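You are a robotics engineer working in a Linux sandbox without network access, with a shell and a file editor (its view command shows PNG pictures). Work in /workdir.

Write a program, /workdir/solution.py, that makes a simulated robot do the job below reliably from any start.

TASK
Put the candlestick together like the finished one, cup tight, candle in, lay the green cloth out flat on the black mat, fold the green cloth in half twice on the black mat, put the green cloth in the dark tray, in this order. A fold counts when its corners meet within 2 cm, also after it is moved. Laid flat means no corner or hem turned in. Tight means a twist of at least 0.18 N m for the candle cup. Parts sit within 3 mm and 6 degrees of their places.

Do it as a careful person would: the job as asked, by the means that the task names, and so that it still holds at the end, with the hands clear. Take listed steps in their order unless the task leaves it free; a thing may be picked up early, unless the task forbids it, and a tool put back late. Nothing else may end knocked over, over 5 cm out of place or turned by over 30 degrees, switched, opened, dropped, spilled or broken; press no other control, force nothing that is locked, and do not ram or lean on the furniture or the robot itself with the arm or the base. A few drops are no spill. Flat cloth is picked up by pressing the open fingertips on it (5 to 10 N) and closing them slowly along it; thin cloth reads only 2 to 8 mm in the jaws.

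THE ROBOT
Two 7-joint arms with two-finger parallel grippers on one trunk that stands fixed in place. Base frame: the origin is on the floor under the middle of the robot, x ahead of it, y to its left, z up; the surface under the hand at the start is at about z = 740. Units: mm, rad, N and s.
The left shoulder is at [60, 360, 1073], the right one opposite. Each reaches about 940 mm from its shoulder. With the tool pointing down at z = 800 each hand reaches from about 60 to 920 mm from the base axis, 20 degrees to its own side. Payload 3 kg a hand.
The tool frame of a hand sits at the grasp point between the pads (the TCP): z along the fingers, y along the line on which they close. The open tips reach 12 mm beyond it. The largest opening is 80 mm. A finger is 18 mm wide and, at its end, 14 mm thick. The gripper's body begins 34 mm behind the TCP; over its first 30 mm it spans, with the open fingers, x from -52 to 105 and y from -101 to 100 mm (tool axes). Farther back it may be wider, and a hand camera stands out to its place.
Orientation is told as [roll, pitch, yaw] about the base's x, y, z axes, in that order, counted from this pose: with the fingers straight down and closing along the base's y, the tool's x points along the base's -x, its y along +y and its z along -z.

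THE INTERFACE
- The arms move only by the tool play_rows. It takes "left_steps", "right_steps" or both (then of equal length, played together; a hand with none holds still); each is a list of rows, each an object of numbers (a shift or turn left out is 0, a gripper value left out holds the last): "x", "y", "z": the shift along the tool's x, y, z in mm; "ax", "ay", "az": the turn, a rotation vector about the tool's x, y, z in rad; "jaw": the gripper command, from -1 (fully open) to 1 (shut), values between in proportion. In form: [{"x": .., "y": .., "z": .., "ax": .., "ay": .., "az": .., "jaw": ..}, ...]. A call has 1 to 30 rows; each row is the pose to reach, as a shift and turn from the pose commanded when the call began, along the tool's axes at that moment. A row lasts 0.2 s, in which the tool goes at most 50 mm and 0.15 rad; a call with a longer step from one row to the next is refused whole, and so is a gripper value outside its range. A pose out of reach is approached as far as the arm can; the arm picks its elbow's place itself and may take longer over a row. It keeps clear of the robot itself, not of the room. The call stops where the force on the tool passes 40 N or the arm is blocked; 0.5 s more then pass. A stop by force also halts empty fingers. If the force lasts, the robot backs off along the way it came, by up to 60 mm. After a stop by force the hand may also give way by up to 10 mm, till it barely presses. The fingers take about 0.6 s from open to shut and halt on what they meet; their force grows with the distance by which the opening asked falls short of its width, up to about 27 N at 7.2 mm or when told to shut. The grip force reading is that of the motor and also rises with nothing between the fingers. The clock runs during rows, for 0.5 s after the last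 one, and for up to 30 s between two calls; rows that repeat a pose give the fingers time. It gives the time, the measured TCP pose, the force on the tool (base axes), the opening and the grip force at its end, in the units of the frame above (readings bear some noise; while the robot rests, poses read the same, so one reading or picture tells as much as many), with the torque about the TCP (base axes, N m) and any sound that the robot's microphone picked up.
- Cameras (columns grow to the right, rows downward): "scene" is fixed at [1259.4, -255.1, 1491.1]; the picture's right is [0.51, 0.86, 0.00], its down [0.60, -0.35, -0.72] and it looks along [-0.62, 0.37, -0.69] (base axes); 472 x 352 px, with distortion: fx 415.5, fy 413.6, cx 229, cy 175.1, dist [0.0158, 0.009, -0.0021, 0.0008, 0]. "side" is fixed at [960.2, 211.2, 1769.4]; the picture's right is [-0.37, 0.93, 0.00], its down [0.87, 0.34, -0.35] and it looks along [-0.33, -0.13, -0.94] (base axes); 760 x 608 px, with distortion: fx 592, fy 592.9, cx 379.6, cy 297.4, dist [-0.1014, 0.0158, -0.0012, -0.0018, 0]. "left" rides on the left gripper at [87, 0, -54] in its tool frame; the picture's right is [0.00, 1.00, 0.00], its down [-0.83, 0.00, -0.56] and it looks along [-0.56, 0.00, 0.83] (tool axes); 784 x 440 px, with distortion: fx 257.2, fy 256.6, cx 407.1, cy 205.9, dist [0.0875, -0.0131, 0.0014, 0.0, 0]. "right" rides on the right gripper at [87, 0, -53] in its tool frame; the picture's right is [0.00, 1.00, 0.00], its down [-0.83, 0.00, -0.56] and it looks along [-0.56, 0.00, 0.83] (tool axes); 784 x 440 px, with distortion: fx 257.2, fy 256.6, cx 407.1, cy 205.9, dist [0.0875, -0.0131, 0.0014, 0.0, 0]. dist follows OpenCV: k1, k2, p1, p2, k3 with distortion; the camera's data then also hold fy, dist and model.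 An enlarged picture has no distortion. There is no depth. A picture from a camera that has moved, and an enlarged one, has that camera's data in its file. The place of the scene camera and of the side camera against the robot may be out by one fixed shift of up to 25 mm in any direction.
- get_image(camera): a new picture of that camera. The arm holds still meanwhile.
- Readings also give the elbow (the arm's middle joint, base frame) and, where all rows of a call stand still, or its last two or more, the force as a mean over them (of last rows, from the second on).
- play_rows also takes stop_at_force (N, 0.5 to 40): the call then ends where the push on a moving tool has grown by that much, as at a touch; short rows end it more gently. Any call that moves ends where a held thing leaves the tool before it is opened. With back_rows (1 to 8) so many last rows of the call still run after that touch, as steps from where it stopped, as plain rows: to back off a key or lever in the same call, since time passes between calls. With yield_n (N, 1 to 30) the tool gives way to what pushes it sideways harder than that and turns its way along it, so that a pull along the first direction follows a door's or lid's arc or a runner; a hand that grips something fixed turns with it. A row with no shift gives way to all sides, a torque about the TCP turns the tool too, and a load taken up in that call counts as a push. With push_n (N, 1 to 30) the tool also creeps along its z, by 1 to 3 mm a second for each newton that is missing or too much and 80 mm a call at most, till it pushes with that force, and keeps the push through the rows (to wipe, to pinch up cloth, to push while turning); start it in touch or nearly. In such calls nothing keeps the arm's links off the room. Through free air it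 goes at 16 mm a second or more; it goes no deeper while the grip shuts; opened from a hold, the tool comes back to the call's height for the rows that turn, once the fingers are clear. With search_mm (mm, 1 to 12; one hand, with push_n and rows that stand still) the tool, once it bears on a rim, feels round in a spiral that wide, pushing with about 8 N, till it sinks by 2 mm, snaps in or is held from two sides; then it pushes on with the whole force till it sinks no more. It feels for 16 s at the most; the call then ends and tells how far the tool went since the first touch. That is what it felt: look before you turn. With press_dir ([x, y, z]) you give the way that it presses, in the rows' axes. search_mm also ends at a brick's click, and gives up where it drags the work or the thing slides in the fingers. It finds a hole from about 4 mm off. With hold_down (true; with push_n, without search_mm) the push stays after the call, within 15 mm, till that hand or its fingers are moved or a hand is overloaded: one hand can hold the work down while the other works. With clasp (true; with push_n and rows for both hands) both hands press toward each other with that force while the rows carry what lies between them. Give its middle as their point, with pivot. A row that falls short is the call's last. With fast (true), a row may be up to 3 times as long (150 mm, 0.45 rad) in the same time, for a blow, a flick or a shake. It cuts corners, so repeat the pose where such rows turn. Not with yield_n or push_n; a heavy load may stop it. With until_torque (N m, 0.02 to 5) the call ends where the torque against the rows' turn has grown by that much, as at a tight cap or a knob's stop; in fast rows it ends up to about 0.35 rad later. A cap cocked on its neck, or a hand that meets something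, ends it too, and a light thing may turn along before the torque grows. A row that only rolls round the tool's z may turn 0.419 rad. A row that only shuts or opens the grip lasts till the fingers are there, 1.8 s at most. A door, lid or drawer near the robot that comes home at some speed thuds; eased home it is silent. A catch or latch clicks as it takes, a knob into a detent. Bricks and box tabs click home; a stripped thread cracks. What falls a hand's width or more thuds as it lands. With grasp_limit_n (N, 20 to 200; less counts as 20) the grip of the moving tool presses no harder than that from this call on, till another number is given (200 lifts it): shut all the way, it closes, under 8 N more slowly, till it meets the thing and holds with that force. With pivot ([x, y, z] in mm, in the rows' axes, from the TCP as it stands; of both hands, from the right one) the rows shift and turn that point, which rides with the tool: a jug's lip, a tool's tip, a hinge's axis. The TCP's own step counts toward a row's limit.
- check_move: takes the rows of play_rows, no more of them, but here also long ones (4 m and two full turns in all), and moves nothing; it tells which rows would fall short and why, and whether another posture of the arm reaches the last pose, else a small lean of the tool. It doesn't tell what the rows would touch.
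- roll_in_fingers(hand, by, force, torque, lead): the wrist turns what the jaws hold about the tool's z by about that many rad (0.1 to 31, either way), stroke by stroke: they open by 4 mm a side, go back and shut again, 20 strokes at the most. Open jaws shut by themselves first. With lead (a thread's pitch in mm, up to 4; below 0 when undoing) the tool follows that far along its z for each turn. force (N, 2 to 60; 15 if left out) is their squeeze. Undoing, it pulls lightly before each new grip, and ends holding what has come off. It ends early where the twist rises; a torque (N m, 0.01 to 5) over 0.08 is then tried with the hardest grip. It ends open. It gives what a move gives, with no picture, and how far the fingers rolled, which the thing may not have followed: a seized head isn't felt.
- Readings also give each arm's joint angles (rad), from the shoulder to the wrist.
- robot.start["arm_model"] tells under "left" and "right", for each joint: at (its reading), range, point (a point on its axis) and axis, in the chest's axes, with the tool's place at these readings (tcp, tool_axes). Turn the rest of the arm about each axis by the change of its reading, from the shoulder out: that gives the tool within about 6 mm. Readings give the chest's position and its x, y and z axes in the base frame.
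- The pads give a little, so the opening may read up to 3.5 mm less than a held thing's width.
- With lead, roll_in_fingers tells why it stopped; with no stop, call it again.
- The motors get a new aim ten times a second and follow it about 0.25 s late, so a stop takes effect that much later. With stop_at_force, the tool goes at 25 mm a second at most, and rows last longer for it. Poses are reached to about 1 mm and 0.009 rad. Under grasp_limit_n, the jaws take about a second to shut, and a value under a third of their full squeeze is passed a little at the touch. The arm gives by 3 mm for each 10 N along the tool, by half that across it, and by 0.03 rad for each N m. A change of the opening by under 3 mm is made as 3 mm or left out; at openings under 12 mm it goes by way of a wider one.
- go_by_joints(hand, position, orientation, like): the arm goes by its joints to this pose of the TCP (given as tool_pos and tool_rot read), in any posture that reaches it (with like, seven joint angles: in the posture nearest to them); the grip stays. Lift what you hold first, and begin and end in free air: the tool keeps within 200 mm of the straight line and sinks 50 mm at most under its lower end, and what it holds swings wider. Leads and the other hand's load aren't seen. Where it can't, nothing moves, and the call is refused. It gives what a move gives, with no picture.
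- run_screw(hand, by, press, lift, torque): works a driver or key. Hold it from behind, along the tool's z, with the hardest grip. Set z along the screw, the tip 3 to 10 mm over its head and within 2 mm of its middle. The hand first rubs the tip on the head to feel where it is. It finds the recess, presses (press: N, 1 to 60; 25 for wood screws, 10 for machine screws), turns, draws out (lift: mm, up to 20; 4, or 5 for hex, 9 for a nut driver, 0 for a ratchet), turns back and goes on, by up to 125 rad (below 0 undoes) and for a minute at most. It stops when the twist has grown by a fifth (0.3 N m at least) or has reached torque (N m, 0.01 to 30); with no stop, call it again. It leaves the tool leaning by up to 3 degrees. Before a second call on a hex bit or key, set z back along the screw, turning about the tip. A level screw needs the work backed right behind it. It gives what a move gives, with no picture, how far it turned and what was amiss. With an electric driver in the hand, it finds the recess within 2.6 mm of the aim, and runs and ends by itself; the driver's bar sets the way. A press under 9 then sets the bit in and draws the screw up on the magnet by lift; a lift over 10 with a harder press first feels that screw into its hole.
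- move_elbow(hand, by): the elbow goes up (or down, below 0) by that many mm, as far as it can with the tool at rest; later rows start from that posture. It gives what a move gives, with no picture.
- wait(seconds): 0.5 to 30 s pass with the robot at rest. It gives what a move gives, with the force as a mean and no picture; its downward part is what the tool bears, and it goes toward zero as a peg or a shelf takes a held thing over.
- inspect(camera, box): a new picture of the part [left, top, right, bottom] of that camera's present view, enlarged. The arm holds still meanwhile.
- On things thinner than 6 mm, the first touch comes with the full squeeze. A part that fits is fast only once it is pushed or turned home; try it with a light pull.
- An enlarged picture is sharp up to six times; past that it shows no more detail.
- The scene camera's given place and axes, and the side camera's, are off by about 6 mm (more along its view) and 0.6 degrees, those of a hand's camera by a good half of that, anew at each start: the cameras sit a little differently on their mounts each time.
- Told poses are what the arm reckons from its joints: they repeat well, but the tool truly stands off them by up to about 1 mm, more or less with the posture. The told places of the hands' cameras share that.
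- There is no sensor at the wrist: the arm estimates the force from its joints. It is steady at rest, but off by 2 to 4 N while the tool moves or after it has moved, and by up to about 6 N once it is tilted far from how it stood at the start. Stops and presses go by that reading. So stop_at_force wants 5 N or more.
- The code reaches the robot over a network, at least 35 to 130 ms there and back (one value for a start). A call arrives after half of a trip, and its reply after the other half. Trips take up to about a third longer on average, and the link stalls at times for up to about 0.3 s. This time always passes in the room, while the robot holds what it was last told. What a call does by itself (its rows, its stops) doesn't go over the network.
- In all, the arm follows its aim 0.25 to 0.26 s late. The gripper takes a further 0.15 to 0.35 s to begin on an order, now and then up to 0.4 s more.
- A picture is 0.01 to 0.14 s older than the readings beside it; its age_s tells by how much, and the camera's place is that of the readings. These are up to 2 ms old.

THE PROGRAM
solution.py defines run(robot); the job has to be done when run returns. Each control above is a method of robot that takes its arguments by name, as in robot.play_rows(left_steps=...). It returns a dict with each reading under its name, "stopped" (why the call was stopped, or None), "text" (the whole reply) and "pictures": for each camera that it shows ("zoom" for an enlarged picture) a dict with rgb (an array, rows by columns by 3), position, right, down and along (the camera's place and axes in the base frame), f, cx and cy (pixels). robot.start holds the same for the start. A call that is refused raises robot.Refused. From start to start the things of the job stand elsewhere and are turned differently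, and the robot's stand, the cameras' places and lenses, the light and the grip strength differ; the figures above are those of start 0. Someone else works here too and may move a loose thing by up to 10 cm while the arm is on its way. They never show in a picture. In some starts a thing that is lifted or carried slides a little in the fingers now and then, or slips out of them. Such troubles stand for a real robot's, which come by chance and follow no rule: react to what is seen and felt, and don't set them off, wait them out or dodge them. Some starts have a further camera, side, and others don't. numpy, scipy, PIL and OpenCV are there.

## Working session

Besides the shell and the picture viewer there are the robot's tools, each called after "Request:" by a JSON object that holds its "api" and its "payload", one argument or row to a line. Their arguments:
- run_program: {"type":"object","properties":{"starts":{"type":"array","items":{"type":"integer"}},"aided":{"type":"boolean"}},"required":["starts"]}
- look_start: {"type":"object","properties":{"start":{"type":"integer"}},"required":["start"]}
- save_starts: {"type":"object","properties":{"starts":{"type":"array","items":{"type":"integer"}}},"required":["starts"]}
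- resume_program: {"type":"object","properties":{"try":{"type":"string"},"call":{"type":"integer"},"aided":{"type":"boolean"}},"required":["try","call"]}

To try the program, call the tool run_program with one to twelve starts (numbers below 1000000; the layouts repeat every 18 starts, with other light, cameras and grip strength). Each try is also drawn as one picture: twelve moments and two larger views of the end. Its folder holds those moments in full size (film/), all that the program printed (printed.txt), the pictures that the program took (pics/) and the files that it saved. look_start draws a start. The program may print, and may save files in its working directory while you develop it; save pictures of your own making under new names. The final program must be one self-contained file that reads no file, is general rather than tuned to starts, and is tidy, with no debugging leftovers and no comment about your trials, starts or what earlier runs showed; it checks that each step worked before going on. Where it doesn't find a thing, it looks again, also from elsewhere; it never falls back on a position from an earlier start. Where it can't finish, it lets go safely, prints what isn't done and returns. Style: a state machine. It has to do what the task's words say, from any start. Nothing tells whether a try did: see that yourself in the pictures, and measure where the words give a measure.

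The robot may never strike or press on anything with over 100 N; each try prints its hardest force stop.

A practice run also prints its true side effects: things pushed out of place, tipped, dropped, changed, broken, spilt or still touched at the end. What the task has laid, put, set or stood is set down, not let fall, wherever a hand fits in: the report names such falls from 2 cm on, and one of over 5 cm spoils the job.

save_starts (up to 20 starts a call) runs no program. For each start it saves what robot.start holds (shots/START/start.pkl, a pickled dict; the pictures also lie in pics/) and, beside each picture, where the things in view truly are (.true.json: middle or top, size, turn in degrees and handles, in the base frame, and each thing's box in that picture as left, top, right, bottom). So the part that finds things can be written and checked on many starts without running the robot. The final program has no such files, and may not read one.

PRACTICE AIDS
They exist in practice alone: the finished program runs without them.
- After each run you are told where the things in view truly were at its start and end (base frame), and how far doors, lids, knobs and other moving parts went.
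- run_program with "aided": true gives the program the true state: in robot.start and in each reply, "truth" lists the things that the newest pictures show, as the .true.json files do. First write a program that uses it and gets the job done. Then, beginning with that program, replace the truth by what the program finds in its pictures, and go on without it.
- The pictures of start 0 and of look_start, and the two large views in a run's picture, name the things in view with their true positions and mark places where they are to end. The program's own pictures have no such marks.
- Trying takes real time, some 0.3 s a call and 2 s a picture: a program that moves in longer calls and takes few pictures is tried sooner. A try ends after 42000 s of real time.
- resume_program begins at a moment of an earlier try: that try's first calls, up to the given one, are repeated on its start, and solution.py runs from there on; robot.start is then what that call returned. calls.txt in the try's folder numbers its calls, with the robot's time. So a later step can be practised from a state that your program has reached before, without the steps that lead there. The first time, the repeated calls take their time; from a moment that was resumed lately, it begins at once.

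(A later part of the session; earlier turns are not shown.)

View /workdir/view/a.png

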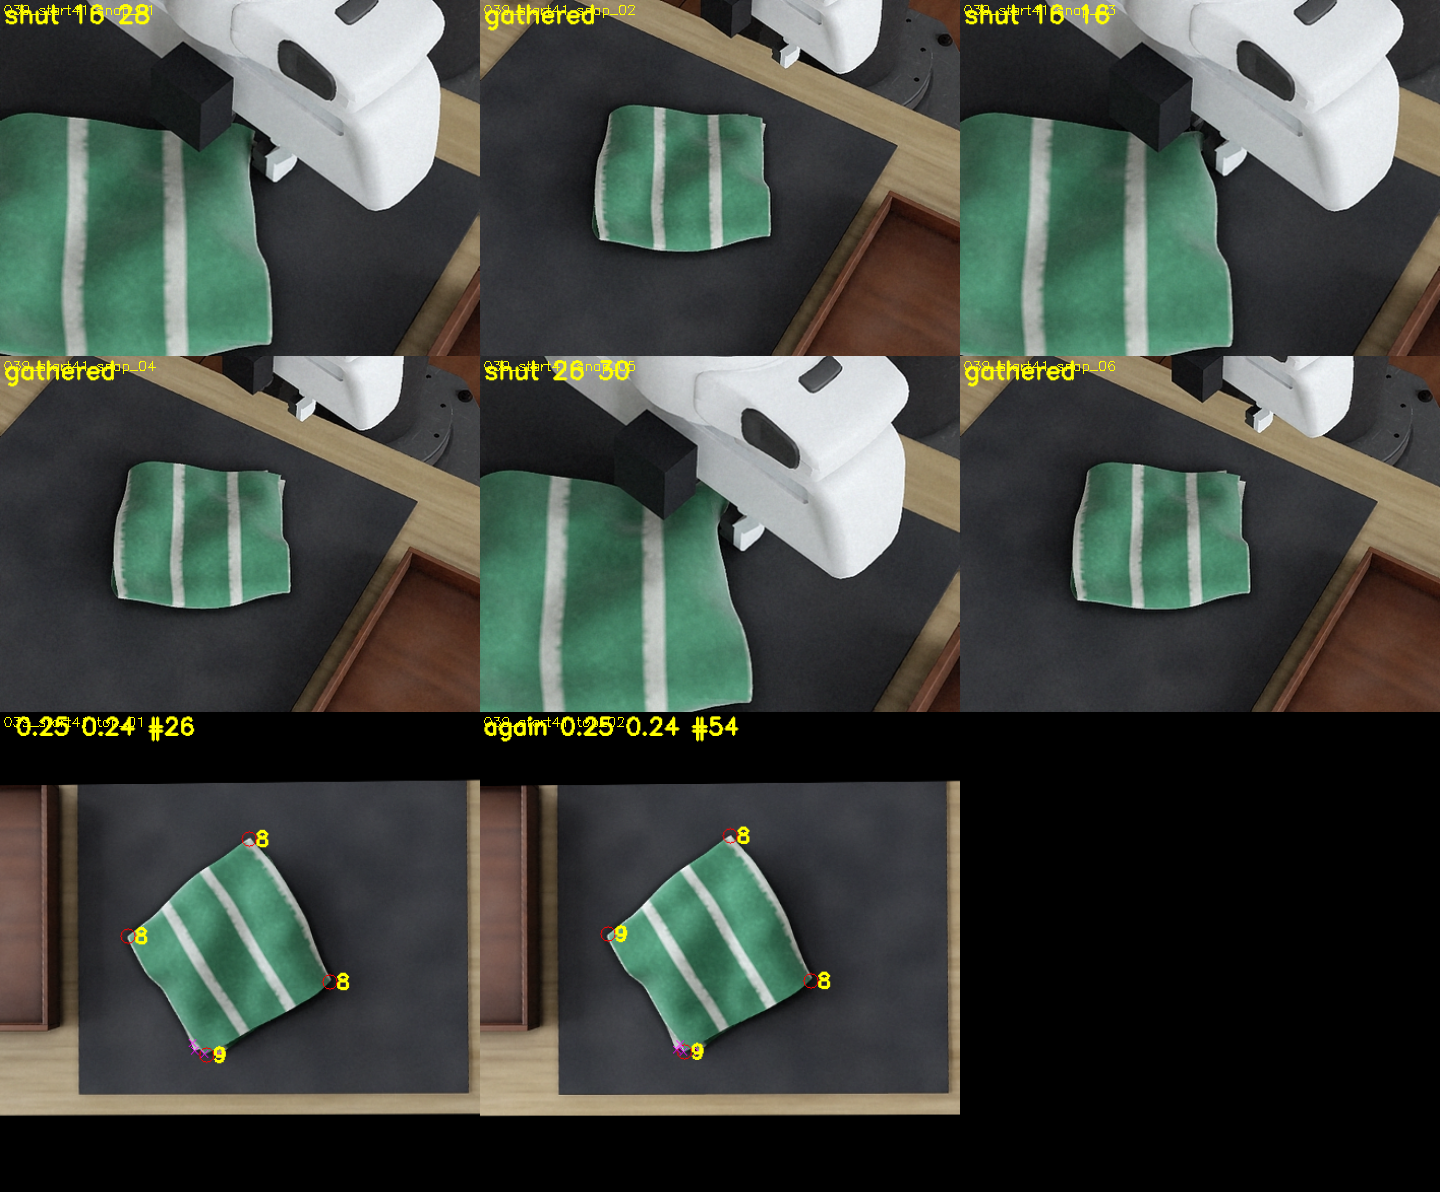

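```bash
cd /workdir; cat dev/r23.py | head -50; grep -h -B3 -i "refused\|would meet" runs/029_start4[1356]/log.txt | cut -c1-300 | head -30; cat src/10_geometry.py | sed -n 1,175p
```

```text
def explore(b,w,middle):
    a=b.arms; away=way(0.0); table={}
    b.park('left','right'); w.LEANS=dict(left=.3,right=.3); p=w.astride(middle,away,80.)
    b.cruise('right',b.aloft('right',p['right'].point,0.)); a.move('right',p['right'])
    b.cruise('left',Pose(at(p['left'].point+[0,220,0],1060),-math.pi)); a.move('left',Pose(p['left'].point+[0,220,10],-math.pi))
    log('joints',a.reading['left_joint angles'],a.reading['right_joint angles'])
    for L in (0.,.1,.2,.3):
        for R in (.15,.3,.42,.55):
            w.LEANS=dict(left=L,right=R); s=''
            for more in ([(middle[0],middle[1],4.)],[(665,85,4.)],[(665,-60,150.)],[(665,135,18.)],[(665,180,18.)]):
                lines=[w.astride(np.array([more[0][0],85.]),away,60.)]+[w.astride(np.array([x,y]),away,z) for x,y,z in more]
                if min(reach_left(h,l[h]) for l in lines for h in HANDS)<-8: s+='r'; continue
                log('ASK',L,R,more); s+='Y' if a.can_follow({h:[l[h] for l in lines] for h in HANDS}) else '.'
            table[L,R]=s
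    print(table); return table
def run(robot):
    spec,spy,b,w=restore(robot); a=b.arms
    s=w.look('left',b.mat.centre+[-60,0],360.); report(spy,'strip')
    t=explore(b,w,np.mean(s.corners(),0))
    ok=[(max(k)+0.3*sum(k),k) for k,v in t.items() if v[:4]=='YYYY']
    if not ok: return
    k=min(ok)[1]; w.LEANS=dict(left=k[0],right=k[1]); print('use',k); b.park('left')
    for n in ('carry','close_on','open_hands'):
        def g(*x,f=getattr(w,n),n=n,**k):
            r=f(*x,**k); peek(spy,b,n,np.mean([a.aim[h].point for h in x[0]],0)-[0,0,30],300.); return r
        setattr(w,n,g)
    try:
        w.fold_second(s)
        s=w.look('left',b.mat.centre+[-70,-10],280.); report(spy,f'packet m{s.misfit((152,152)):.0f}')
        w.stow(s); s=w.look('left',b.tray.centre,280.); report(spy,f'tray m{s.misfit((152,152)):.0f}')
    except Exception: print(_tb.format_exc()[-400:])
  #117 play_rows {} t=218.9 rt=1186 |l n5 [750.5, 88.2, 758.9] [-0.002, -0.098, 3.128] F[0.3, 0.3, 0.6] T[-0.03, 0.17, -0.08] w4.4 g5.2
  #118 play_rows {} t=219.6 rt=1191 |l n1 [750.5, 88.2, 758.9] [-0.002, -0.098, 3.128] F[0.3, 0.5, 0.6] T[-0.05, 0.18, -0.07] w4.4 g4.2
  #119 play_rows {} t=222.2 rt=1212 |r n10 [632.9, -80.9, 1059.8] [0.005, -0.496, -0.021] F[0.4, -0.8, -0.3] T[0.16, 0.09, 0.08] w53.6 g0.1
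  #120 play_rows {} t=223.3 rt=1222 |r n10 [633.4, -80.8, 974.1] [0.006, -0.497, -0.016] F[-0.5, 0.0, -3.2] T[-0.04, -0.14, 0.13] w53.6 g0.1 >> right hand out of reach, approached as far as the arm can: row 3 (row 3: the arm would meet the other arm; short by 27.0 mm and 0.0 rad)
  #121 play_rows {} t=224.1 rt=1228 |r n11 [633.3, -81.1, 974.4] [0.006, -0.497, -0.016] F[-0.5, 0.1, -3.2] T[-0.04, -0.17, 0.12] w53.6 g0.0 >> right hand out of reach, approached as far as the arm can: row 1 (row 1: the arm would meet the other arm; short by 24.0 mm and 0.0 rad)
--
  #398 play_rows {} t=795.6 rt=4176 |l n5 [751.0, 86.4, 759.2] [-0.002, -0.101, 3.103] F[-0.5, 0.7, 0.7] T[0.03, 0.02, -0.11] w4.1 g3.8
  #399 play_rows {} t=796.4 rt=4181 |l n1 [751.0, 86.3, 759.2] [-0.002, -0.101, 3.103] F[-0.5, 0.7, 0.6] T[0.02, 0.03, -0.12] w4.1 g4.5
  #400 play_rows {} t=799.0 rt=4200 |r n10 [633.4, -79.1, 1059.9] [-0.004, -0.497, -0.044] F[0.1, -1.1, -0.1] T[0.15, 0.03, 0.09] w54.3 g0.1
  #401 play_rows {} t=801.0 rt=4213 |r n10 [633.3, -78.9, 940.5] [-0.002, -0.499, -0.04] F[1.7, -0.6, -2.6] T[0.11, 0.03, 0.14] w54.3 g0.1 >> right hand out of reach, approached as far as the arm can: row 4 (row 4: the arm would meet the other arm; short by 32.0 mm and 0.0 rad)
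  #402 play_rows {} t=801.8 rt=4219 |r n10 [632.8, -78.4, 940.6] [-0.002, -0.499, -0.04] F[1.0, -0.6, -2.2] T[0.11, -0.03, 0.14] w54.3 g0.1 >> right hand out of reach, approached as far as the arm can: row 1 (row 1: the arm would meet the other arm; short by 22.0 mm and 0.0 rad)
--
RECT 12 235 [756.3  76.8] [266.6 278.4] 0.03 0.647 top 773.0
MEAS {"label": "away", "n": 235, "shot": 12, "t": 501.3, "folds": 0, "sides": [282.0, 298.9, 125.5, 312.4], "gaps": [103.1, 41.3, 15.9, -25.8], "area": 48059, "pts": [[627.2, -66.3], [908.9, -78.3], [886.1, 219.7], [760.6, 216.2]], "misfit": 166.5, "corners": [[866.0, -54.0, 767.0], [881.0, 184.0, 7
STATE spread t 501.3 rt 2765
  #236 check_move {} t=501.3 rt=2769 >> left hand would fall short: row 6, 7, 8, 9 (row 6: the arm would meet the other arm; short by 81.0 mm and 0.052 rad; no clear posture reaches the last pose from here; it does with the tool turned by [-0.262, -0.07, 0.0] rad about the base axes)
--
RECT 15 292 [853.   51.5] [235. 275.] 0.39 0.644 top 777.0
MEAS {"label": "away", "n": 292, "shot": 15, "t": 621.7, "folds": 0, "sides": [132.1, 265.3, 264.2, 287.4], "gaps": [-13.8, 93.8, 29.2, 2.2], "area": 41645, "pts": [[890.1, -78.2], [1013.7, -31.6], [941.3, 223.6], [693.6, 131.6]], "misfit": 159.9, "corners": [[755.0, -19.0, 743.0], [892.0, 150.0, 77
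STATE spread t 621.7 rt 3445
  #293 check_move {} t=621.7 rt=3449 >> left hand would fall short: row 7, 8, 9, 10 (row 7: the arm would meet the other arm; short by 55.0 mm and 0.052 rad; no clear posture reaches the last pose from here; it does with the tool turned by [-0.524, -0.017, 0.0] rad about the base axes)
  #294 check_move {} t=621.7 rt=3451 >> left hand would fall short: row 5, 6, 7, 8 (row 5: the arm would meet the other arm; short by 75.0 mm and 0.052 rad; no clear posture reaches the last pose from here; it does with the tool turned by [-0.524, -0.017, 0.0] rad about the base axes)
--
  #166 play_rows {} t=338.9 rt=1937 |l n5 [750.0, 85.7, 759.4] [0.002, -0.099, 3.14] F[-0.6, 1.5, 0.8] T[-0.15, -0.4, 0.11] w4.5 g2.4
  #167 play_rows {} t=339.6 rt=1942 |l n1 [750.0, 85.7, 759.4] [0.002, -0.099, 3.14] F[-0.6, 1.5, 0.9] T[-0.14, -0.38, 0.11] w4.5 g2.8
  #168 play_rows {} t=342.3 rt=1960 |r n10 [632.6, -84.0, 1059.5] [0.004, -0.496, -0.008] F[-0.4, 1.2, -0.1] T[-0.37, -0.29, 0.02] w54.5 g0.0
  #169 play_rows {} t=344.4 rt=1975 |r n10 [632.6, 12.6, 842.5] [0.002, -0.496, -0.005] F[0.1, 1.8, -1.2] T[-0.26, -0.09, 0.01] w54.5 g0.1 >> right hand out of reach, approached as far as the arm can: row 8 (row 8: the arm would meet the other arm; short by 6.0 mm and 0.0 rad)
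  #170 play_rows {} t=345.2 rt=1980 |r n5 [632.3, 12.5, 842.9] [0.003, -0.498, -0.005] F[-0.1, 2.0, -1.3] T[-0.3, -0.12, 0.0] w54.5 g0.1 >> right hand out of reach, approached as far as the arm can: row 1 (row 1: the arm would meet the other arm; short by 20.0 mm and 0.0 rad)
--
RECT 9 195 [766.6 127.3] [167.5 222.7] -0.53 0.802 top 787.0
# ---------------------------------------------------------------------------------------------------------------
# Poses and cameras
# ---------------------------------------------------------------------------------------------------------------

def norm(v):
    return float(np.linalg.norm(v))


def unit(v):
    return np.asarray(v, float) / max(norm(v), 1e-9)


def way(angle):
    return np.array([math.cos(angle), math.sin(angle)])


def angle_of(v):
    return math.atan2(v[1], v[0])


def wrap(angle, period=2 * math.pi):
    return (angle + period / 2) % period - period / 2


def left_of(v):
    return np.array([-v[1], v[0]])


def at(xy, z):
    """Points of the plane, put at a height."""
    xy = np.asarray(xy, float)[..., :2]
    return np.concatenate([xy, np.broadcast_to(np.asarray(z, float)[..., None], xy.shape[:-1] + (1,))], -1)


def lean_turn(lean):
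    return Rotation.from_rotvec([lean[1], -lean[0], 0.0]).as_matrix()


class Pose:
    """A tool pose: the TCP, the yaw (not wrapped) and the lean, a level vector toward which the fingers point."""

    def __init__(self, point, yaw=0.0, lean=(0.0, 0.0)):
        self.point = np.array(point, float)
        self.yaw = float(yaw)
        self.lean = np.array(lean, float)
        self.axes = lean_turn(self.lean) @ Rotation.from_euler("z", self.yaw).as_matrix() @ FINGERS_DOWN

    @classmethod
    def from_axes(cls, point, axes, yaw_near):
        lean = unit(axes[:2, 2]) * math.atan2(norm(axes[:2, 2]), -axes[2, 2])
        upright = lean_turn(lean).T @ axes @ FINGERS_DOWN
        return cls(point, yaw_near + wrap(angle_of(upright[:2, 0]) - yaw_near), lean)

    def to(self, point):
        return Pose(point, self.yaw, self.lean)

    def moved(self, shift):
        return self.to(self.point + shift)

    def at_height(self, z):
        return self.to(at(self.point, z))

    def turned(self, angle):
        return Pose(self.point, self.yaw + angle, self.lean)

    def swung(self, angle):
        """Turned about the vertical, lean and all."""
        return Pose(self.point, self.yaw + angle, norm(self.lean) * way(angle_of(self.lean) + angle))

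    def blend(self, other, share):
        pairs = ((self.point, other.point), (self.yaw, other.yaw), (self.lean, other.lean))
        return Pose(*(a + share * (b - a) for a, b in pairs))

    def angle_to(self, other):
        return abs(other.yaw - self.yaw) + norm(other.lean - self.lean)

    def place(self, points):
        """Tool coordinates to base coordinates."""
        return self.point + np.asarray(points) @ self.axes.T


def heading(hand, point):
    return angle_of(np.asarray(point)[:2] - SHOULDER[hand][:2])


def wrist_of(hand, pose):
    along = pose.axes[:, 2]
    back = pose.point - WRIST_BACK * along
    home = SHOULDER[hand] - back
    return back + WRIST_ASIDE * unit(home - (home @ along) * along)


def reach_left(hand, pose):
    """How much farther the arm could stretch in this pose."""
    return ARM_SPAN - norm(wrist_of(hand, pose) - SHOULDER[hand])


def yaw_allowed(hand, pose):
    low, high = YAW_RANGE[hand]
    return low <= pose.yaw - heading(hand, pose.point) <= high


def drawn_in(hand, pose, spare=4.0):
    """The pose, moved level toward the shoulder as far as the reach demands."""
    inward = at(-3.0 * way(heading(hand, pose.point)), 0.0)
    nearer = (pose.moved(count * inward) for count in range(100))
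    return next((pose for pose in nearer if reach_left(hand, pose) >= spare), pose)


def within_reach(hand, point, yaw, spare=8.0, most=0.7):
    """The pose at this point that leans outward no more than the reach demands, or None."""
    for tilt in np.arange(0.0, most + 1e-6, 0.025):
        pose = Pose(point, yaw, tilt * way(heading(hand, point)))
        if reach_left(hand, pose) >= spare:
            return pose
    return None


class View:
    """A picture with the camera that took it."""

    def __init__(self, picture, camera):
        self.camera = camera
        self.rgb = np.ascontiguousarray(picture["rgb"], np.uint8)
        self.told_position = np.array(picture["position"], float)
        told = np.array([picture["right"], picture["down"], picture["along"]], float).T
        self.told_axes = Rotation.from_matrix(told).as_matrix()
        self.focal = np.array([picture["f"], picture.get("fy", picture["f"])], float)
        self.middle = np.array([picture["cx"], picture["cy"]], float)
        self.dist = np.array(picture.get("dist", np.zeros(5)), float)
        self.size = np.array(self.rgb.shape[1::-1])
        self.hidden = np.zeros(self.rgb.shape[:2], np.uint8)
        self.correct(np.zeros(6))

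    def hsv(self):
        """Hue (degrees, red in the middle of -60 to 300), saturation and value of each pixel."""
        smooth = cv2.GaussianBlur(self.rgb.astype(np.float32) / 255, (0, 0), 0.8)
        hue, saturation, value = cv2.split(cv2.cvtColor(smooth, cv2.COLOR_RGB2HSV))
        return (hue + 60) % 360 - 60, saturation, value

    def tint(self):
        """Green over red, blue over green and the green itself, each as a share of the table top's."""
        red, green, blue = cv2.split(cv2.GaussianBlur(self.rgb.astype(np.float32), (0, 0), 0.7) + 2.0)
        maps = green / red, blue / green, green
        wood = (np.abs(maps[0] - 0.86) < 0.1) & (np.abs(maps[1] - 0.76) < 0.14) & (red > 60)
        usual = [np.median(values[wood]) for values in maps] if wood.mean() > 0.05 else (0.86, 0.76, 120.0)
        return tuple(values / level for values, level in zip(maps, usual))

    def paint(self, mask, points, value=1):
        """Draw a convex solid into a mask of this picture."""
        pixels = self.project(points)
        pixels = pixels[pixels[:, 0] > -1e4]
        if len(pixels) > 2:
            cv2.fillConvexPoly(mask, cv2.convexHull(np.round(pixels * 16).astype(np.int32)), value, shift=4)
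        return mask

    def correct(self, error):
        """Allow for the camera's seat on its mount: a shift and a turn, in the camera's axes."""
        self.position = self.told_position + self.told_axes @ error[:3]
        self.axes = self.told_axes @ Rotation.from_rotvec(error[3:]).as_matrix()
        return self

    def project(self, points):
        """Pixels of points; those behind or far beside the camera land outside the picture."""
        local = (np.asarray(points, float) - self.position) @ self.axes
        depth = np.maximum(local[..., 2], 1e-3)
        x, y = local[..., 0] / depth, local[..., 1] / depth
        r2 = x * x + y * y
        k1, k2, p1, p2, k3 = self.dist
        gain = 1 + r2 * (k1 + r2 * (k2 + r2 * k3))
        bent = np.stack([x * gain + 2 * p1 * x * y + p2 * (r2 + 2 * x * x),
                         y * gain + p1 * (r2 + 2 * y * y) + 2 * p2 * x * y], -1)
        return np.where((r2 < 4.0)[..., None], bent * self.focal + self.middle, -1e4)
```

```bash
cd /workdir; sed -n 14,42p src/00_head.py; sed -n 1,140p src/50_bench.py; sed -n 170,291p src/30_table.py
```

```text
import cv2
import numpy as np
from scipy import ndimage
from scipy.optimize import least_squares, linear_sum_assignment
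from scipy.spatial import ConvexHull, KDTree
from scipy.spatial.transform import Rotation
from scipy.stats import siegelslopes

HANDS = ("left", "right")
SHOULDER = {"left": np.array([60.0, 360.0, 1073.0]), "right": np.array([60.0, -360.0, 1073.0])}
YAW_RANGE = {"left": (-3.35, 1.80), "right": (-1.80, 3.35)}  # about the way from the shoulder to the hand
ARM_SPAN = 719.0  # shoulder to wrist, stretched out
UPPER_ARM, FOREARM = 327.0, 393.0
WRIST_BACK, WRIST_ASIDE = 207.0, 88.0  # the wrist joint, from the TCP
TIP = 12.0  # the fingertips reach this far beyond the TCP
TABLE_GUESS = 740.0
MAT_THICKNESS = 2.0
TRAY_RIM, TRAY_FLOOR = 25.0, 5.0
CLOTH_SIDE, STRIPE_PITCH, STRIPE_WIDTH = 292.0, 48.7, 9.5
UP = np.array([0.0, 0.0, 1.0])
SQUARE = np.array([[-1.0, -1.0, 0.0], [1.0, -1.0, 0.0], [1.0, 1.0, 0.0], [-1.0, 1.0, 0.0]])
FINGERS_DOWN = np.diag([-1.0, 1.0, -1.0])


class Setback(Exception):
    """A step did not work; the state machine looks again and tries anew."""


# ---------------------------------------------------------------------------------------------------------------
# Keeping clear of things
# ---------------------------------------------------------------------------------------------------------------

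def hand_points(pose, opening, solids=slice(None)):
    return pose.place(np.concatenate(hand_skin(4 * math.ceil(opening / 4))[solids]))


def forearm_points(hand, pose):
    """The underside of the wrist and of the forearm, with the elbow up."""
    wrist = wrist_of(hand, pose)
    span = min(norm(wrist - SHOULDER[hand]), ARM_SPAN)
    line = unit(wrist - SHOULDER[hand])
    along = (UPPER_ARM ** 2 - FOREARM ** 2 + span ** 2) / (2 * span)
    elbow = SHOULDER[hand] + along * line + math.sqrt(max(UPPER_ARM ** 2 - along ** 2, 0)) * unit(UP - line[2] * line)
    spine = np.r_[np.linspace(pose.point - WRIST_BACK * pose.axes[:, 2], wrist, 5), np.linspace(wrist, elbow, 16)]
    aside = at(left_of(unit(line[:2])), 0.0)
    rib = np.array([88.0 * math.cos(a) * aside - 64.0 * math.sin(a) * UP for a in np.linspace(0, math.pi, 11)])
    return (spine[:, None] + rib).reshape(-1, 3)


def gap_between_hands(poses, opening):
    left, right = (hand_points(poses[hand], opening)[::2] for hand in HANDS)
    return min(float(KDTree(left).query(right, distance_upper_bound=60.0)[0].min()), 60.0)


class Bench:
    """What is known of the table, and how the hands get about above it."""

    CRUISE = 320.0  # over the table: above all that stands within reach

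    def __init__(self, robot):
        self.arms = Arms(robot)
        self.table_z = TABLE_GUESS
        self.mat = self.tray = None
        self.grid = Grid((400, -750), (1150, 850), 5.0)
        self.top = np.ones(self.grid.shape, bool)  # where the table is
        self.heights = np.zeros(self.grid.shape)  # of the things that are not to be moved
        self.padded = []  # the same and the tray's rim, with ever wider margins
        self.standing = {}  # the job's things, each as upright cylinders: (place, radius, height)

    @property
    def mat_z(self):
        return self.table_z + MAT_THICKNESS

    def spot(self, place):
        """The point of the table top, the mat or the tray's floor at a place."""
        if self.tray.outside(place) < 0:
            return at(place, self.table_z + TRAY_FLOOR)
        return at(place, self.mat_z if self.mat.outside(place) < 0 else self.table_z)

    def room(self, points, ignore=()):
        """The least distance from these points to the things on the table, up to 30 mm."""
        height = points[:, 2] - self.table_z
        least = 30.0
        for margin, heights in self.padded:
            if np.any(height < self.grid.lookup(heights, points, -99.0)):
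                least = margin - 5.0
                break
        for name, cylinders in self.standing.items():
            for place, radius, top in () if name in ignore else cylinders:
                aside, above = np.linalg.norm(points[:, :2] - place, axis=1) - radius, height - top
                distance = np.hypot(np.maximum(aside, 0), np.maximum(above, 0)) + np.minimum(np.maximum(aside, above), 0)
                least = min(least, float(distance.min()))
        return least

    def note_tray(self, tray):
        self.tray, outside = tray, tray.outside(self.grid.xy)
        heights = np.where((outside < 2.5) & (outside > -7.5), TRAY_RIM, self.heights)
        self.padded = [(margin, np.where(tall > 0, tall + margin, -99.0)) for margin in (0.0, 5.0, 10.0, 20.0, 30.0)
                       for tall in [cv2.dilate(heights, disc(margin / self.grid.cell))]]

    def room_for(self, hand, pose, opening, ignore=()):
        return self.room(np.r_[hand_points(pose, opening), forearm_points(hand, pose)], ignore)

    def free_places(self, radius, wish, enough, ignore=()):
        """Places on the bare table for a round thing, best first: with enough room round it, and near a wish."""
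        bare = self.top & (self.padded[0][1] < 0) & (self.mat.outside(self.grid.xy) > 0)
        room = (ndimage.distance_transform_edt(bare) - 0.5) * self.grid.cell
        for name, cylinders in self.standing.items():
            for place, wide, _ in () if name in ignore else cylinders:
                room = np.minimum(room, np.linalg.norm(self.grid.xy - place, axis=-1) - wide)
        places, room = self.grid.xy[room > radius + 4.0], room[room > radius + 4.0] - radius
        return places[np.argsort(0.05 * np.linalg.norm(places - wish, axis=1) - np.minimum(room, enough))]

    def resting(self, pose, opening, z, hover=0.0):
        """The pose raised or lowered till the fingertips hover over a plane, the rest of the hand clear of it."""
        tips = hand_points(pose, opening, slice(2))[:, 2].min() - z - hover
        body = hand_points(pose, opening, slice(2, None))[:, 2].min() - z - 6.0
        return pose.moved(-UP * min(tips, body))

    def aloft(self, hand, point, yaw):
        pose = within_reach(hand, at(point, self.table_z + self.CRUISE), yaw, most=1.0)
        if pose is None:
            raise Setback("a place is out of reach")
        return pose

    def rise(self, *hands):
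        """Straight up to cruising height."""
        low = [hand for hand in hands if self.arms.aim[hand].point[2] < self.table_z + self.CRUISE - 15.0]
        paths = {}
        for hand in low:
            here = self.arms.aim[hand]
            top = here.at_height(self.table_z + self.CRUISE)
            paths[hand] = [drawn_in(hand, here.blend(top, 0.4)), drawn_in(hand, top, 10.0)]
        if paths:
            self.arms.follow(paths, step=44.0)

    def parking(self, hand, yaw=None):
        side = 310.0 if hand == "left" else -390.0
        middle = 90.0 if self.mat is None else self.mat.centre[1]
        return Pose((530.0, middle + side, self.table_z + self.CRUISE), self.arms.aim[hand].yaw if yaw is None else yaw)

    def park(self, *hands):
        self.rise(*hands)
        away = [hand for hand in hands if norm(self.arms.aim[hand].point - self.parking(hand).point) > 20.0]
        paths = {}
        for hand in away:
            spot = self.parking(hand)
            low, high = heading(hand, spot.point) + np.array(YAW_RANGE[hand])
            paths[hand] = [self.parking(hand, np.clip(spot.yaw, low, high))]
        if paths:
            self.arms.follow(paths, step=44.0)

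    def cruise(self, hand, pose, **options):
        """Up, and across to a pose at cruising height; wide turns are made on the spot, where they go faster."""
        self.rise(hand)
        here = self.arms.aim[hand]
        turn = pose.yaw - here.yaw
        on_the_way = max(norm(pose.point - here.point) / 44.0 * Arms.TURN_PER_ROW - norm(pose.lean - here.lean), 0.3)
        first = here.turned(turn - math.copysign(on_the_way, turn))
        path = [first, pose] if abs(turn) > on_the_way + 0.5 and yaw_allowed(hand, first) else [pose]
        if self.arms.move(hand, *path, step=44.0, **options):
            raise Setback("the " + hand + " hand was stopped on its way")

    def overhead(self, hand, point, height=400.0):
        """The pose from which the hand's camera looks straight down on a point."""
        for lean in np.arange(0.4, 0.75, 0.05):
            pose = Pose(np.zeros(3), math.pi if hand == "right" else -math.pi, (lean, 0.0))
            pose = pose.to(at(point, self.table_z + height) - pose.place([87.0, 0.0, -54.0]))


@dataclass
class Tip:
    """A point of the cloth's outline that is worth a pinch."""
    point: np.ndarray
    inward: np.ndarray
    sides: np.ndarray  # the ways in which the outline leaves it
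    likeness: float  # how well it looks like one of the cloth's own corners, up to 1


class Shape:
    """The cloth from above."""

    @classmethod
    def seen_in(cls, view, z, around):
        """The cloth near a place, or None."""
        grid = Grid(around - 330, around + 330, 1.0)
        found = patches(opened(closed(view.sample(at(grid.xy, z), cloth_pixels(view)) > 0.5, 2), 1.5))
        return cls(view, z, grid, found[0]) if found and found[0].sum() > 3000 else None

    def __init__(self, view, z, grid, mask):
        self.grid, points = grid, at(grid.xy, z)
        self.mask = ndimage.binary_fill_holes(mask)
        self.shown = view.sees(points)
        self.outline = self.grid.outline(self.mask)
        self.area = float(self.mask.sum())
        self.centre = self.grid.xy[self.mask].mean(0)
        colour = view.sample(points).astype(float) + 1
        paleness = colour[..., 0] / colour[..., 1]
        self.stripes = self.mask & (paleness > (np.percentile(paleness[self.mask], 35) + 1) / 2)

    @property
    def whole(self):
        return bool(self.shown[grown(self.mask, 3)].all())

    def covers(self, points):
        return self.grid.lookup(self.mask, points, False)

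    def corners(self):
        """The outline's points nearest to the corners of the rectangle round it."""
        return [self.outline[np.argmin(np.linalg.norm(self.outline - corner, axis=1))]
                for corner in Rectangle.around(self.outline).corners()]

    def meeting_points(self):
        """Taken as four-sided: where its edges would meet, and how far the cloth stays short of each such point."""
        frame, points, gaps = Rectangle.around(self.outline), [], []
        local = frame.local(self.outline)
        for signs in SQUARE[:, :2]:
            inset = frame.size / 2 - local * signs
            edges = []
            for along, across in (inset.T, inset.T[::-1]):
                on_edge = (along > 35.0) & (along < 110.0) & (across < 35.0)
                edges.append(np.polyfit(along[on_edge], across[on_edge], 1) if on_edge.sum() > 10 else np.zeros(2))
            (slope, start), (other_slope, other_start) = edges
            meeting = np.linalg.lstsq([[-slope, 1.0], [1.0, -other_slope]], [start, other_start], rcond=None)[0]
            points.append(frame.place((frame.size / 2 - meeting) * signs))
            gaps.append((inset - meeting).sum(1).min() / math.sqrt(2))
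        return np.array(points), np.array(gaps)

    def misfit(self, size):
        """By how many mm the outline departs from a rectangle of this size, in its sides, corners or area."""
        points, gaps = self.meeting_points()
        sides = np.linalg.norm(points - np.roll(points, -1, 0), axis=1)
        return max(np.abs(sides - np.tile(size, 2)).max(), 1.6 * gaps.max(),
                   1.5 * abs(self.area - math.prod(size)) / sum(size))

    def tips(self, bluntest=2.45):
        ring = ndimage.gaussian_filter1d(self.outline, 1.5, axis=0, mode="wrap")
        back, ahead = np.roll(ring, 22, 0) - ring, np.roll(ring, -22, 0) - ring
        angles = np.arctan2(ahead[:, 0] * back[:, 1] - ahead[:, 1] * back[:, 0], (back * ahead).sum(1)) % (2 * math.pi)
        sharpest = ndimage.minimum_filter1d(angles, 25, mode="wrap")
        tips = []
        for k in np.flatnonzero((angles == sharpest) & (angles < bluntest)):
            around = np.roll(self.outline, 50 - k, 0)[:101]
            if self.grid.lookup(self.shown, around[50] + 8 * box_corners((-1, 1), (-1, 1), (0,))[:, :2]).all():
                near = around[40:61]
                point = near[np.argmin(near @ (unit(back[k]) + unit(ahead[k])))]
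                sides = np.array([unit(around[80:92].mean(0) - around[55:62].mean(0)),
                                  unit(around[9:21].mean(0) - around[39:46].mean(0))])
                tips.append(Tip(point, unit(sides.sum(0)), sides, self.corner_likeness(point, sides)))
        return tips

    def hem_ends(self, tip):
        """How far the outline runs straight on from a tip: a point near the end of each long run."""
        ring = np.roll(self.outline, -np.argmin(np.linalg.norm(self.outline - tip.point, axis=1)), 0) - tip.point
        ends = []
        for turning in (1, -1):
            run = ring[::turning]
            straight = [k for k in range(40, min(len(run) // 2, 330), 4) if norm(run[k]) < CLOTH_SIDE
                        and np.abs(run[:k] @ left_of(unit(run[k]))).max() < 8.0]
            if straight and norm(run[straight[-1]]) > 175.0:
                along = unit(run[straight[-1]])
                for back in (30.0, 70.0):
                    point = tip.point + run[np.argmin(np.abs(run[:straight[-1]] @ along - norm(run[straight[-1]]) + back))]
                    ends.append(Tip(point, turning * left_of(along), np.array([along, -along]), 0.0))
        return ends

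    def weave(self, point):
        """The direction of the threads near a point, up to a quarter turn."""
        slopes = np.gradient(ndimage.gaussian_filter(self.stripes.astype(float), 2.0))
        slope = slopes[0] + 1j * slopes[1]
        weight = np.exp(-((self.grid.xy - point) ** 2).sum(-1) / 35.0 ** 2) * ~grown(~self.mask, 4)
        return float(np.angle((weight * slope ** 4 / (np.abs(slope) ** 2 + 1e-9)).sum()) / 4)

    def corner_likeness(self, point, sides):
        """A true corner is square, and the stripes run along one of its hems at their proper distances."""
        along, across = np.meshgrid(np.arange(4.0, 46.0, 2.0), np.arange(1.0, 66.0, 1.0))
        best = 0.0
        for first, second in (sides, sides[::-1]):
            for slant in np.linspace(-0.2, 0.2, 5):
                spots = point + along[..., None] * first + (across + slant * along)[..., None] * second
                inside = self.covers(spots)
                seen = self.grid.lookup(self.stripes, spots, False)
                for start, scale in itertools.product((0.0, STRIPE_WIDTH), (0.86, 0.93, 1.0, 1.06)):
                    due = (across / scale + start) % STRIPE_PITCH < STRIPE_WIDTH
                    due &= inside & (across > 1.5 * start)
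                    overlap = 2 * (seen & due).sum() / (seen.sum() + due.sum() + 1)
                    best = max(best, overlap * min(1.0, inside.mean() + 0.1))
        return best * math.exp(-(sides[0] @ sides[1] / 0.55) ** 2)
```

```bash
cd /workdir; ls; wc -l src/*.py dev/*.py; cat dev/r30.py
```

```text
dev
pics
runs
shots
solution.py
src
start0
tools
view
    42 src/00_head.py
   290 src/10_geometry.py
   189 src/20_arms.py
   291 src/30_table.py
   201 src/40_parts.py
   216 src/50_bench.py
   499 src/60_candlestick.py
   481 src/70_cloth.py
   213 src/90_job.py
   105 dev/bench1.py
   138 dev/cloth1.py
    26 dev/cloth2.py
    39 dev/cloth3.py
    38 dev/cloth4.py
    49 dev/dbg.py
    35 dev/full.py
    30 dev/lib.py
    35 dev/pinch1.py
    40 dev/r1.py
    18 dev/r2.py
    32 dev/r23.py
    25 dev/r24.py
    14 dev/r25.py
    23 dev/r3.py
    54 dev/r30.py
    10 dev/r4.py
    46 dev/res.py
     1 dev/states.py
    38 dev/stick1.py
    35 dev/stick2.py
  3253 total
def apex_fold(spy,b,w,s,insets,lean,pre=0.,opening=46.,slant=0.):
    a=b.arms; z=b.mat_z; c=np.array(s.corners()); middle=c.mean(0); away=unit(c[[1,2]].sum(0)-c[[0,3]].sum(0))
    edge=next(d for d in range(120) if not s.covers(middle+d*away)); place=lambda d:middle+(edge-d)*away; apex=place(insets[0]); y=angle_of(away)
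    tipped=lambda d,l,h:b.resting(Pose(at(place(d)-TIP*math.sin(l)*away,0.),y,l*away),0.,z,h)
    g=Grip(tipped(insets[0],-pre*(len(insets)==1),0.),left_of(away),opening,0.); w.pinch({'left':g},12. if len(insets)==1 else 10.); ws=[a.width('left')]
    for d in insets[1:]:
        a.jaws(54.,'left'); apex=place(d); w.nip('left',tipped(d,-pre*(d==insets[-1]),4.)); ws.append(a.width('left')); w.carry({'left':[a.aim['left'].moved(UP*6)]},6.)
    print('widths',ws)
    def P(label,size=300.,dz=60): peek(spy,b,label,a.aim['left'].point-[30,0,dz],size)
    L=lambda f:(-pre+f*(lean+pre))*away
    w.carry({'left':[Pose(at(apex-5*away,z+70),y,L(.25)),Pose(at(apex-25*away,z+140),y,L(.75)),Pose(at(apex-70*away,z+230),y,L(1))]},20.)
    out=w.before_table; line=b.mat.centre[1]+55; end=b.mat.centre[0]+20-.6*insets[-1]
    pose=lambda x,h,l=lean:Pose((x,line+slant*(x-end),z+h),-math.pi/2,(0,-l))
    here=a.aim['left']; w.carry({'left':[here.swung(-k*.39).to(here.point+(pose(out,230).point-here.point)*k/4) for k in(1,2,3)]+[pose(out,230)]},30.)
    w.carry({'left':[pose(out,95),pose(out+110,75),pose(end-50,58,min(lean,.8)),pose(end,40,min(lean,.7))]},20.)
    assert not a.fell_short
    w.release(['left'],hover=15.,widest=32.)
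def diamond(s):
    r=Rectangle.around(s.outline); c=r.corners(); return [c[np.argmax(c@unit(d))] for d in([1,.5],[.5,-1],[-1,-.5],[-.5,1])]
def stow(spy,b,w,s,mode,extra=.25,opening=44.):
    a=b.arms; z=b.mat_z; tray=b.tray; apex,right,free,left=diamond(s); inward=unit(free-apex)
    def P(label,size=300.,dz=60): peek(spy,b,label,a.aim['left'].point-[30,0,dz],size)
    apex=s.outline[np.argmin(np.linalg.norm(s.outline-apex,axis=1))]
    g=w.left_grip(apex+(opening/2-5)*inward,inward,opening); w.pinch({'left':g},20.); P('stow pinch',200,dz=10); y=g.pose.yaw; p=g.pose.point[:2]
    d=unit([1.,1.]); turn=wrap(angle_of(-d)-angle_of(inward)); yaw=y+turn
    if mode=='hang':
        side=left_of(inward); pose=lambda along,h,e=extra:Pose(at(tray.centre+along*d,z+h),yaw,-e*left_of(d))
        w.carry({'left':[Pose(at(p+5*inward,z+70),y,.3*extra*side),Pose(at(p+90*inward,z+215),y,extra*side),pose(-230,215)]},25.); P('stow up',330,100)
        w.carry({'left':[pose(-205,180),pose(-115,120),pose(-10,70),pose(62,42,extra/2)]},20.)
    else:
        pts=[p+[5,30],p+[-25,110],tray.centre+[-50,-80],tray.centre+[-45,-20],tray.centre+[-5,20],tray.centre+[46,46]]; hs=[45,50,62,62,55,42]; ts=[.3,1.2,1.85,1.7,1.2,.8]
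        w.carry({'left':[Pose(at(q,z+h),y+t+wrap(math.pi-angle_of(inward))) for q,h,t in zip(pts,hs,ts)]},15.)
    P('stow in',260,10); assert not a.fell_short
    w.release(['left'],z=b.table_z+TRAY_FLOOR,hover=16.,widest=24.,stroke=at(14.*d,10.))
def gather(spy,b,w,s,plan):
    a=b.arms; z=b.mat_z; apex,right,free,left=diamond(s); inward=unit(apex-free); across=left_of(inward)
    o=s.outline; d=(o-free)@inward; tip=d.min(); near=o[d<tip+14]; lat=(near-free)@across
    c=free+tip*inward+across*(lat.min()+lat.max())/2; print('corner',c.round(),'width',round(lat.max()-lat.min()))
    for k,(depth,gap) in enumerate(plan):
        pose=b.resting(Pose(at(c+(depth-9)*inward,0.),angle_of(inward)),76.,z,0.)
        if k==0: b.cruise('left',b.aloft('left',pose.point,pose.yaw),width=76.)
        a.follow({'left':[pose.moved(UP*60),pose.moved(UP*12)]},width=76.); a.move('left',pose.moved(UP*2),step=6.)
        ws=np.r_[76,76,np.linspace(76,gap,9),gap,gap]; a.play({'left':[a.aim['left']]*len(ws)},{'left':ws},push_n=4.)
        peek(spy,b,f'shut {depth} {gap}',at(c+20*inward,z+10),110.)
        a.jaws(gap+16,'left'); a.move('left',pose.moved(UP*20),pose.moved(UP*110),step=25.)
        peek(spy,b,f'gathered',at(c+60*inward,z),200.)
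def run(robot):
    v=next_variant(); spec,spy,b,w=restore(robot); a=b.arms; b.park('right')
    s=Shape.seen_in(a.look('left'),746.,b.mat.centre); report(spy,'strip')
    try:
        apex_fold(spy,b,w,s,*v['fold'])
        s=w.look('left',b.mat.centre+[-50,30],300.); report(spy,f'packet m{s.misfit((152,152)):.0f}')
        gather(spy,b,w,s,v['gather']); s=w.look('left',b.mat.centre+[-50,30],300.); report(spy,f'after m{s.misfit((152,152)):.0f}')
    except Exception: print(_tb.format_exc()[-300:])
```

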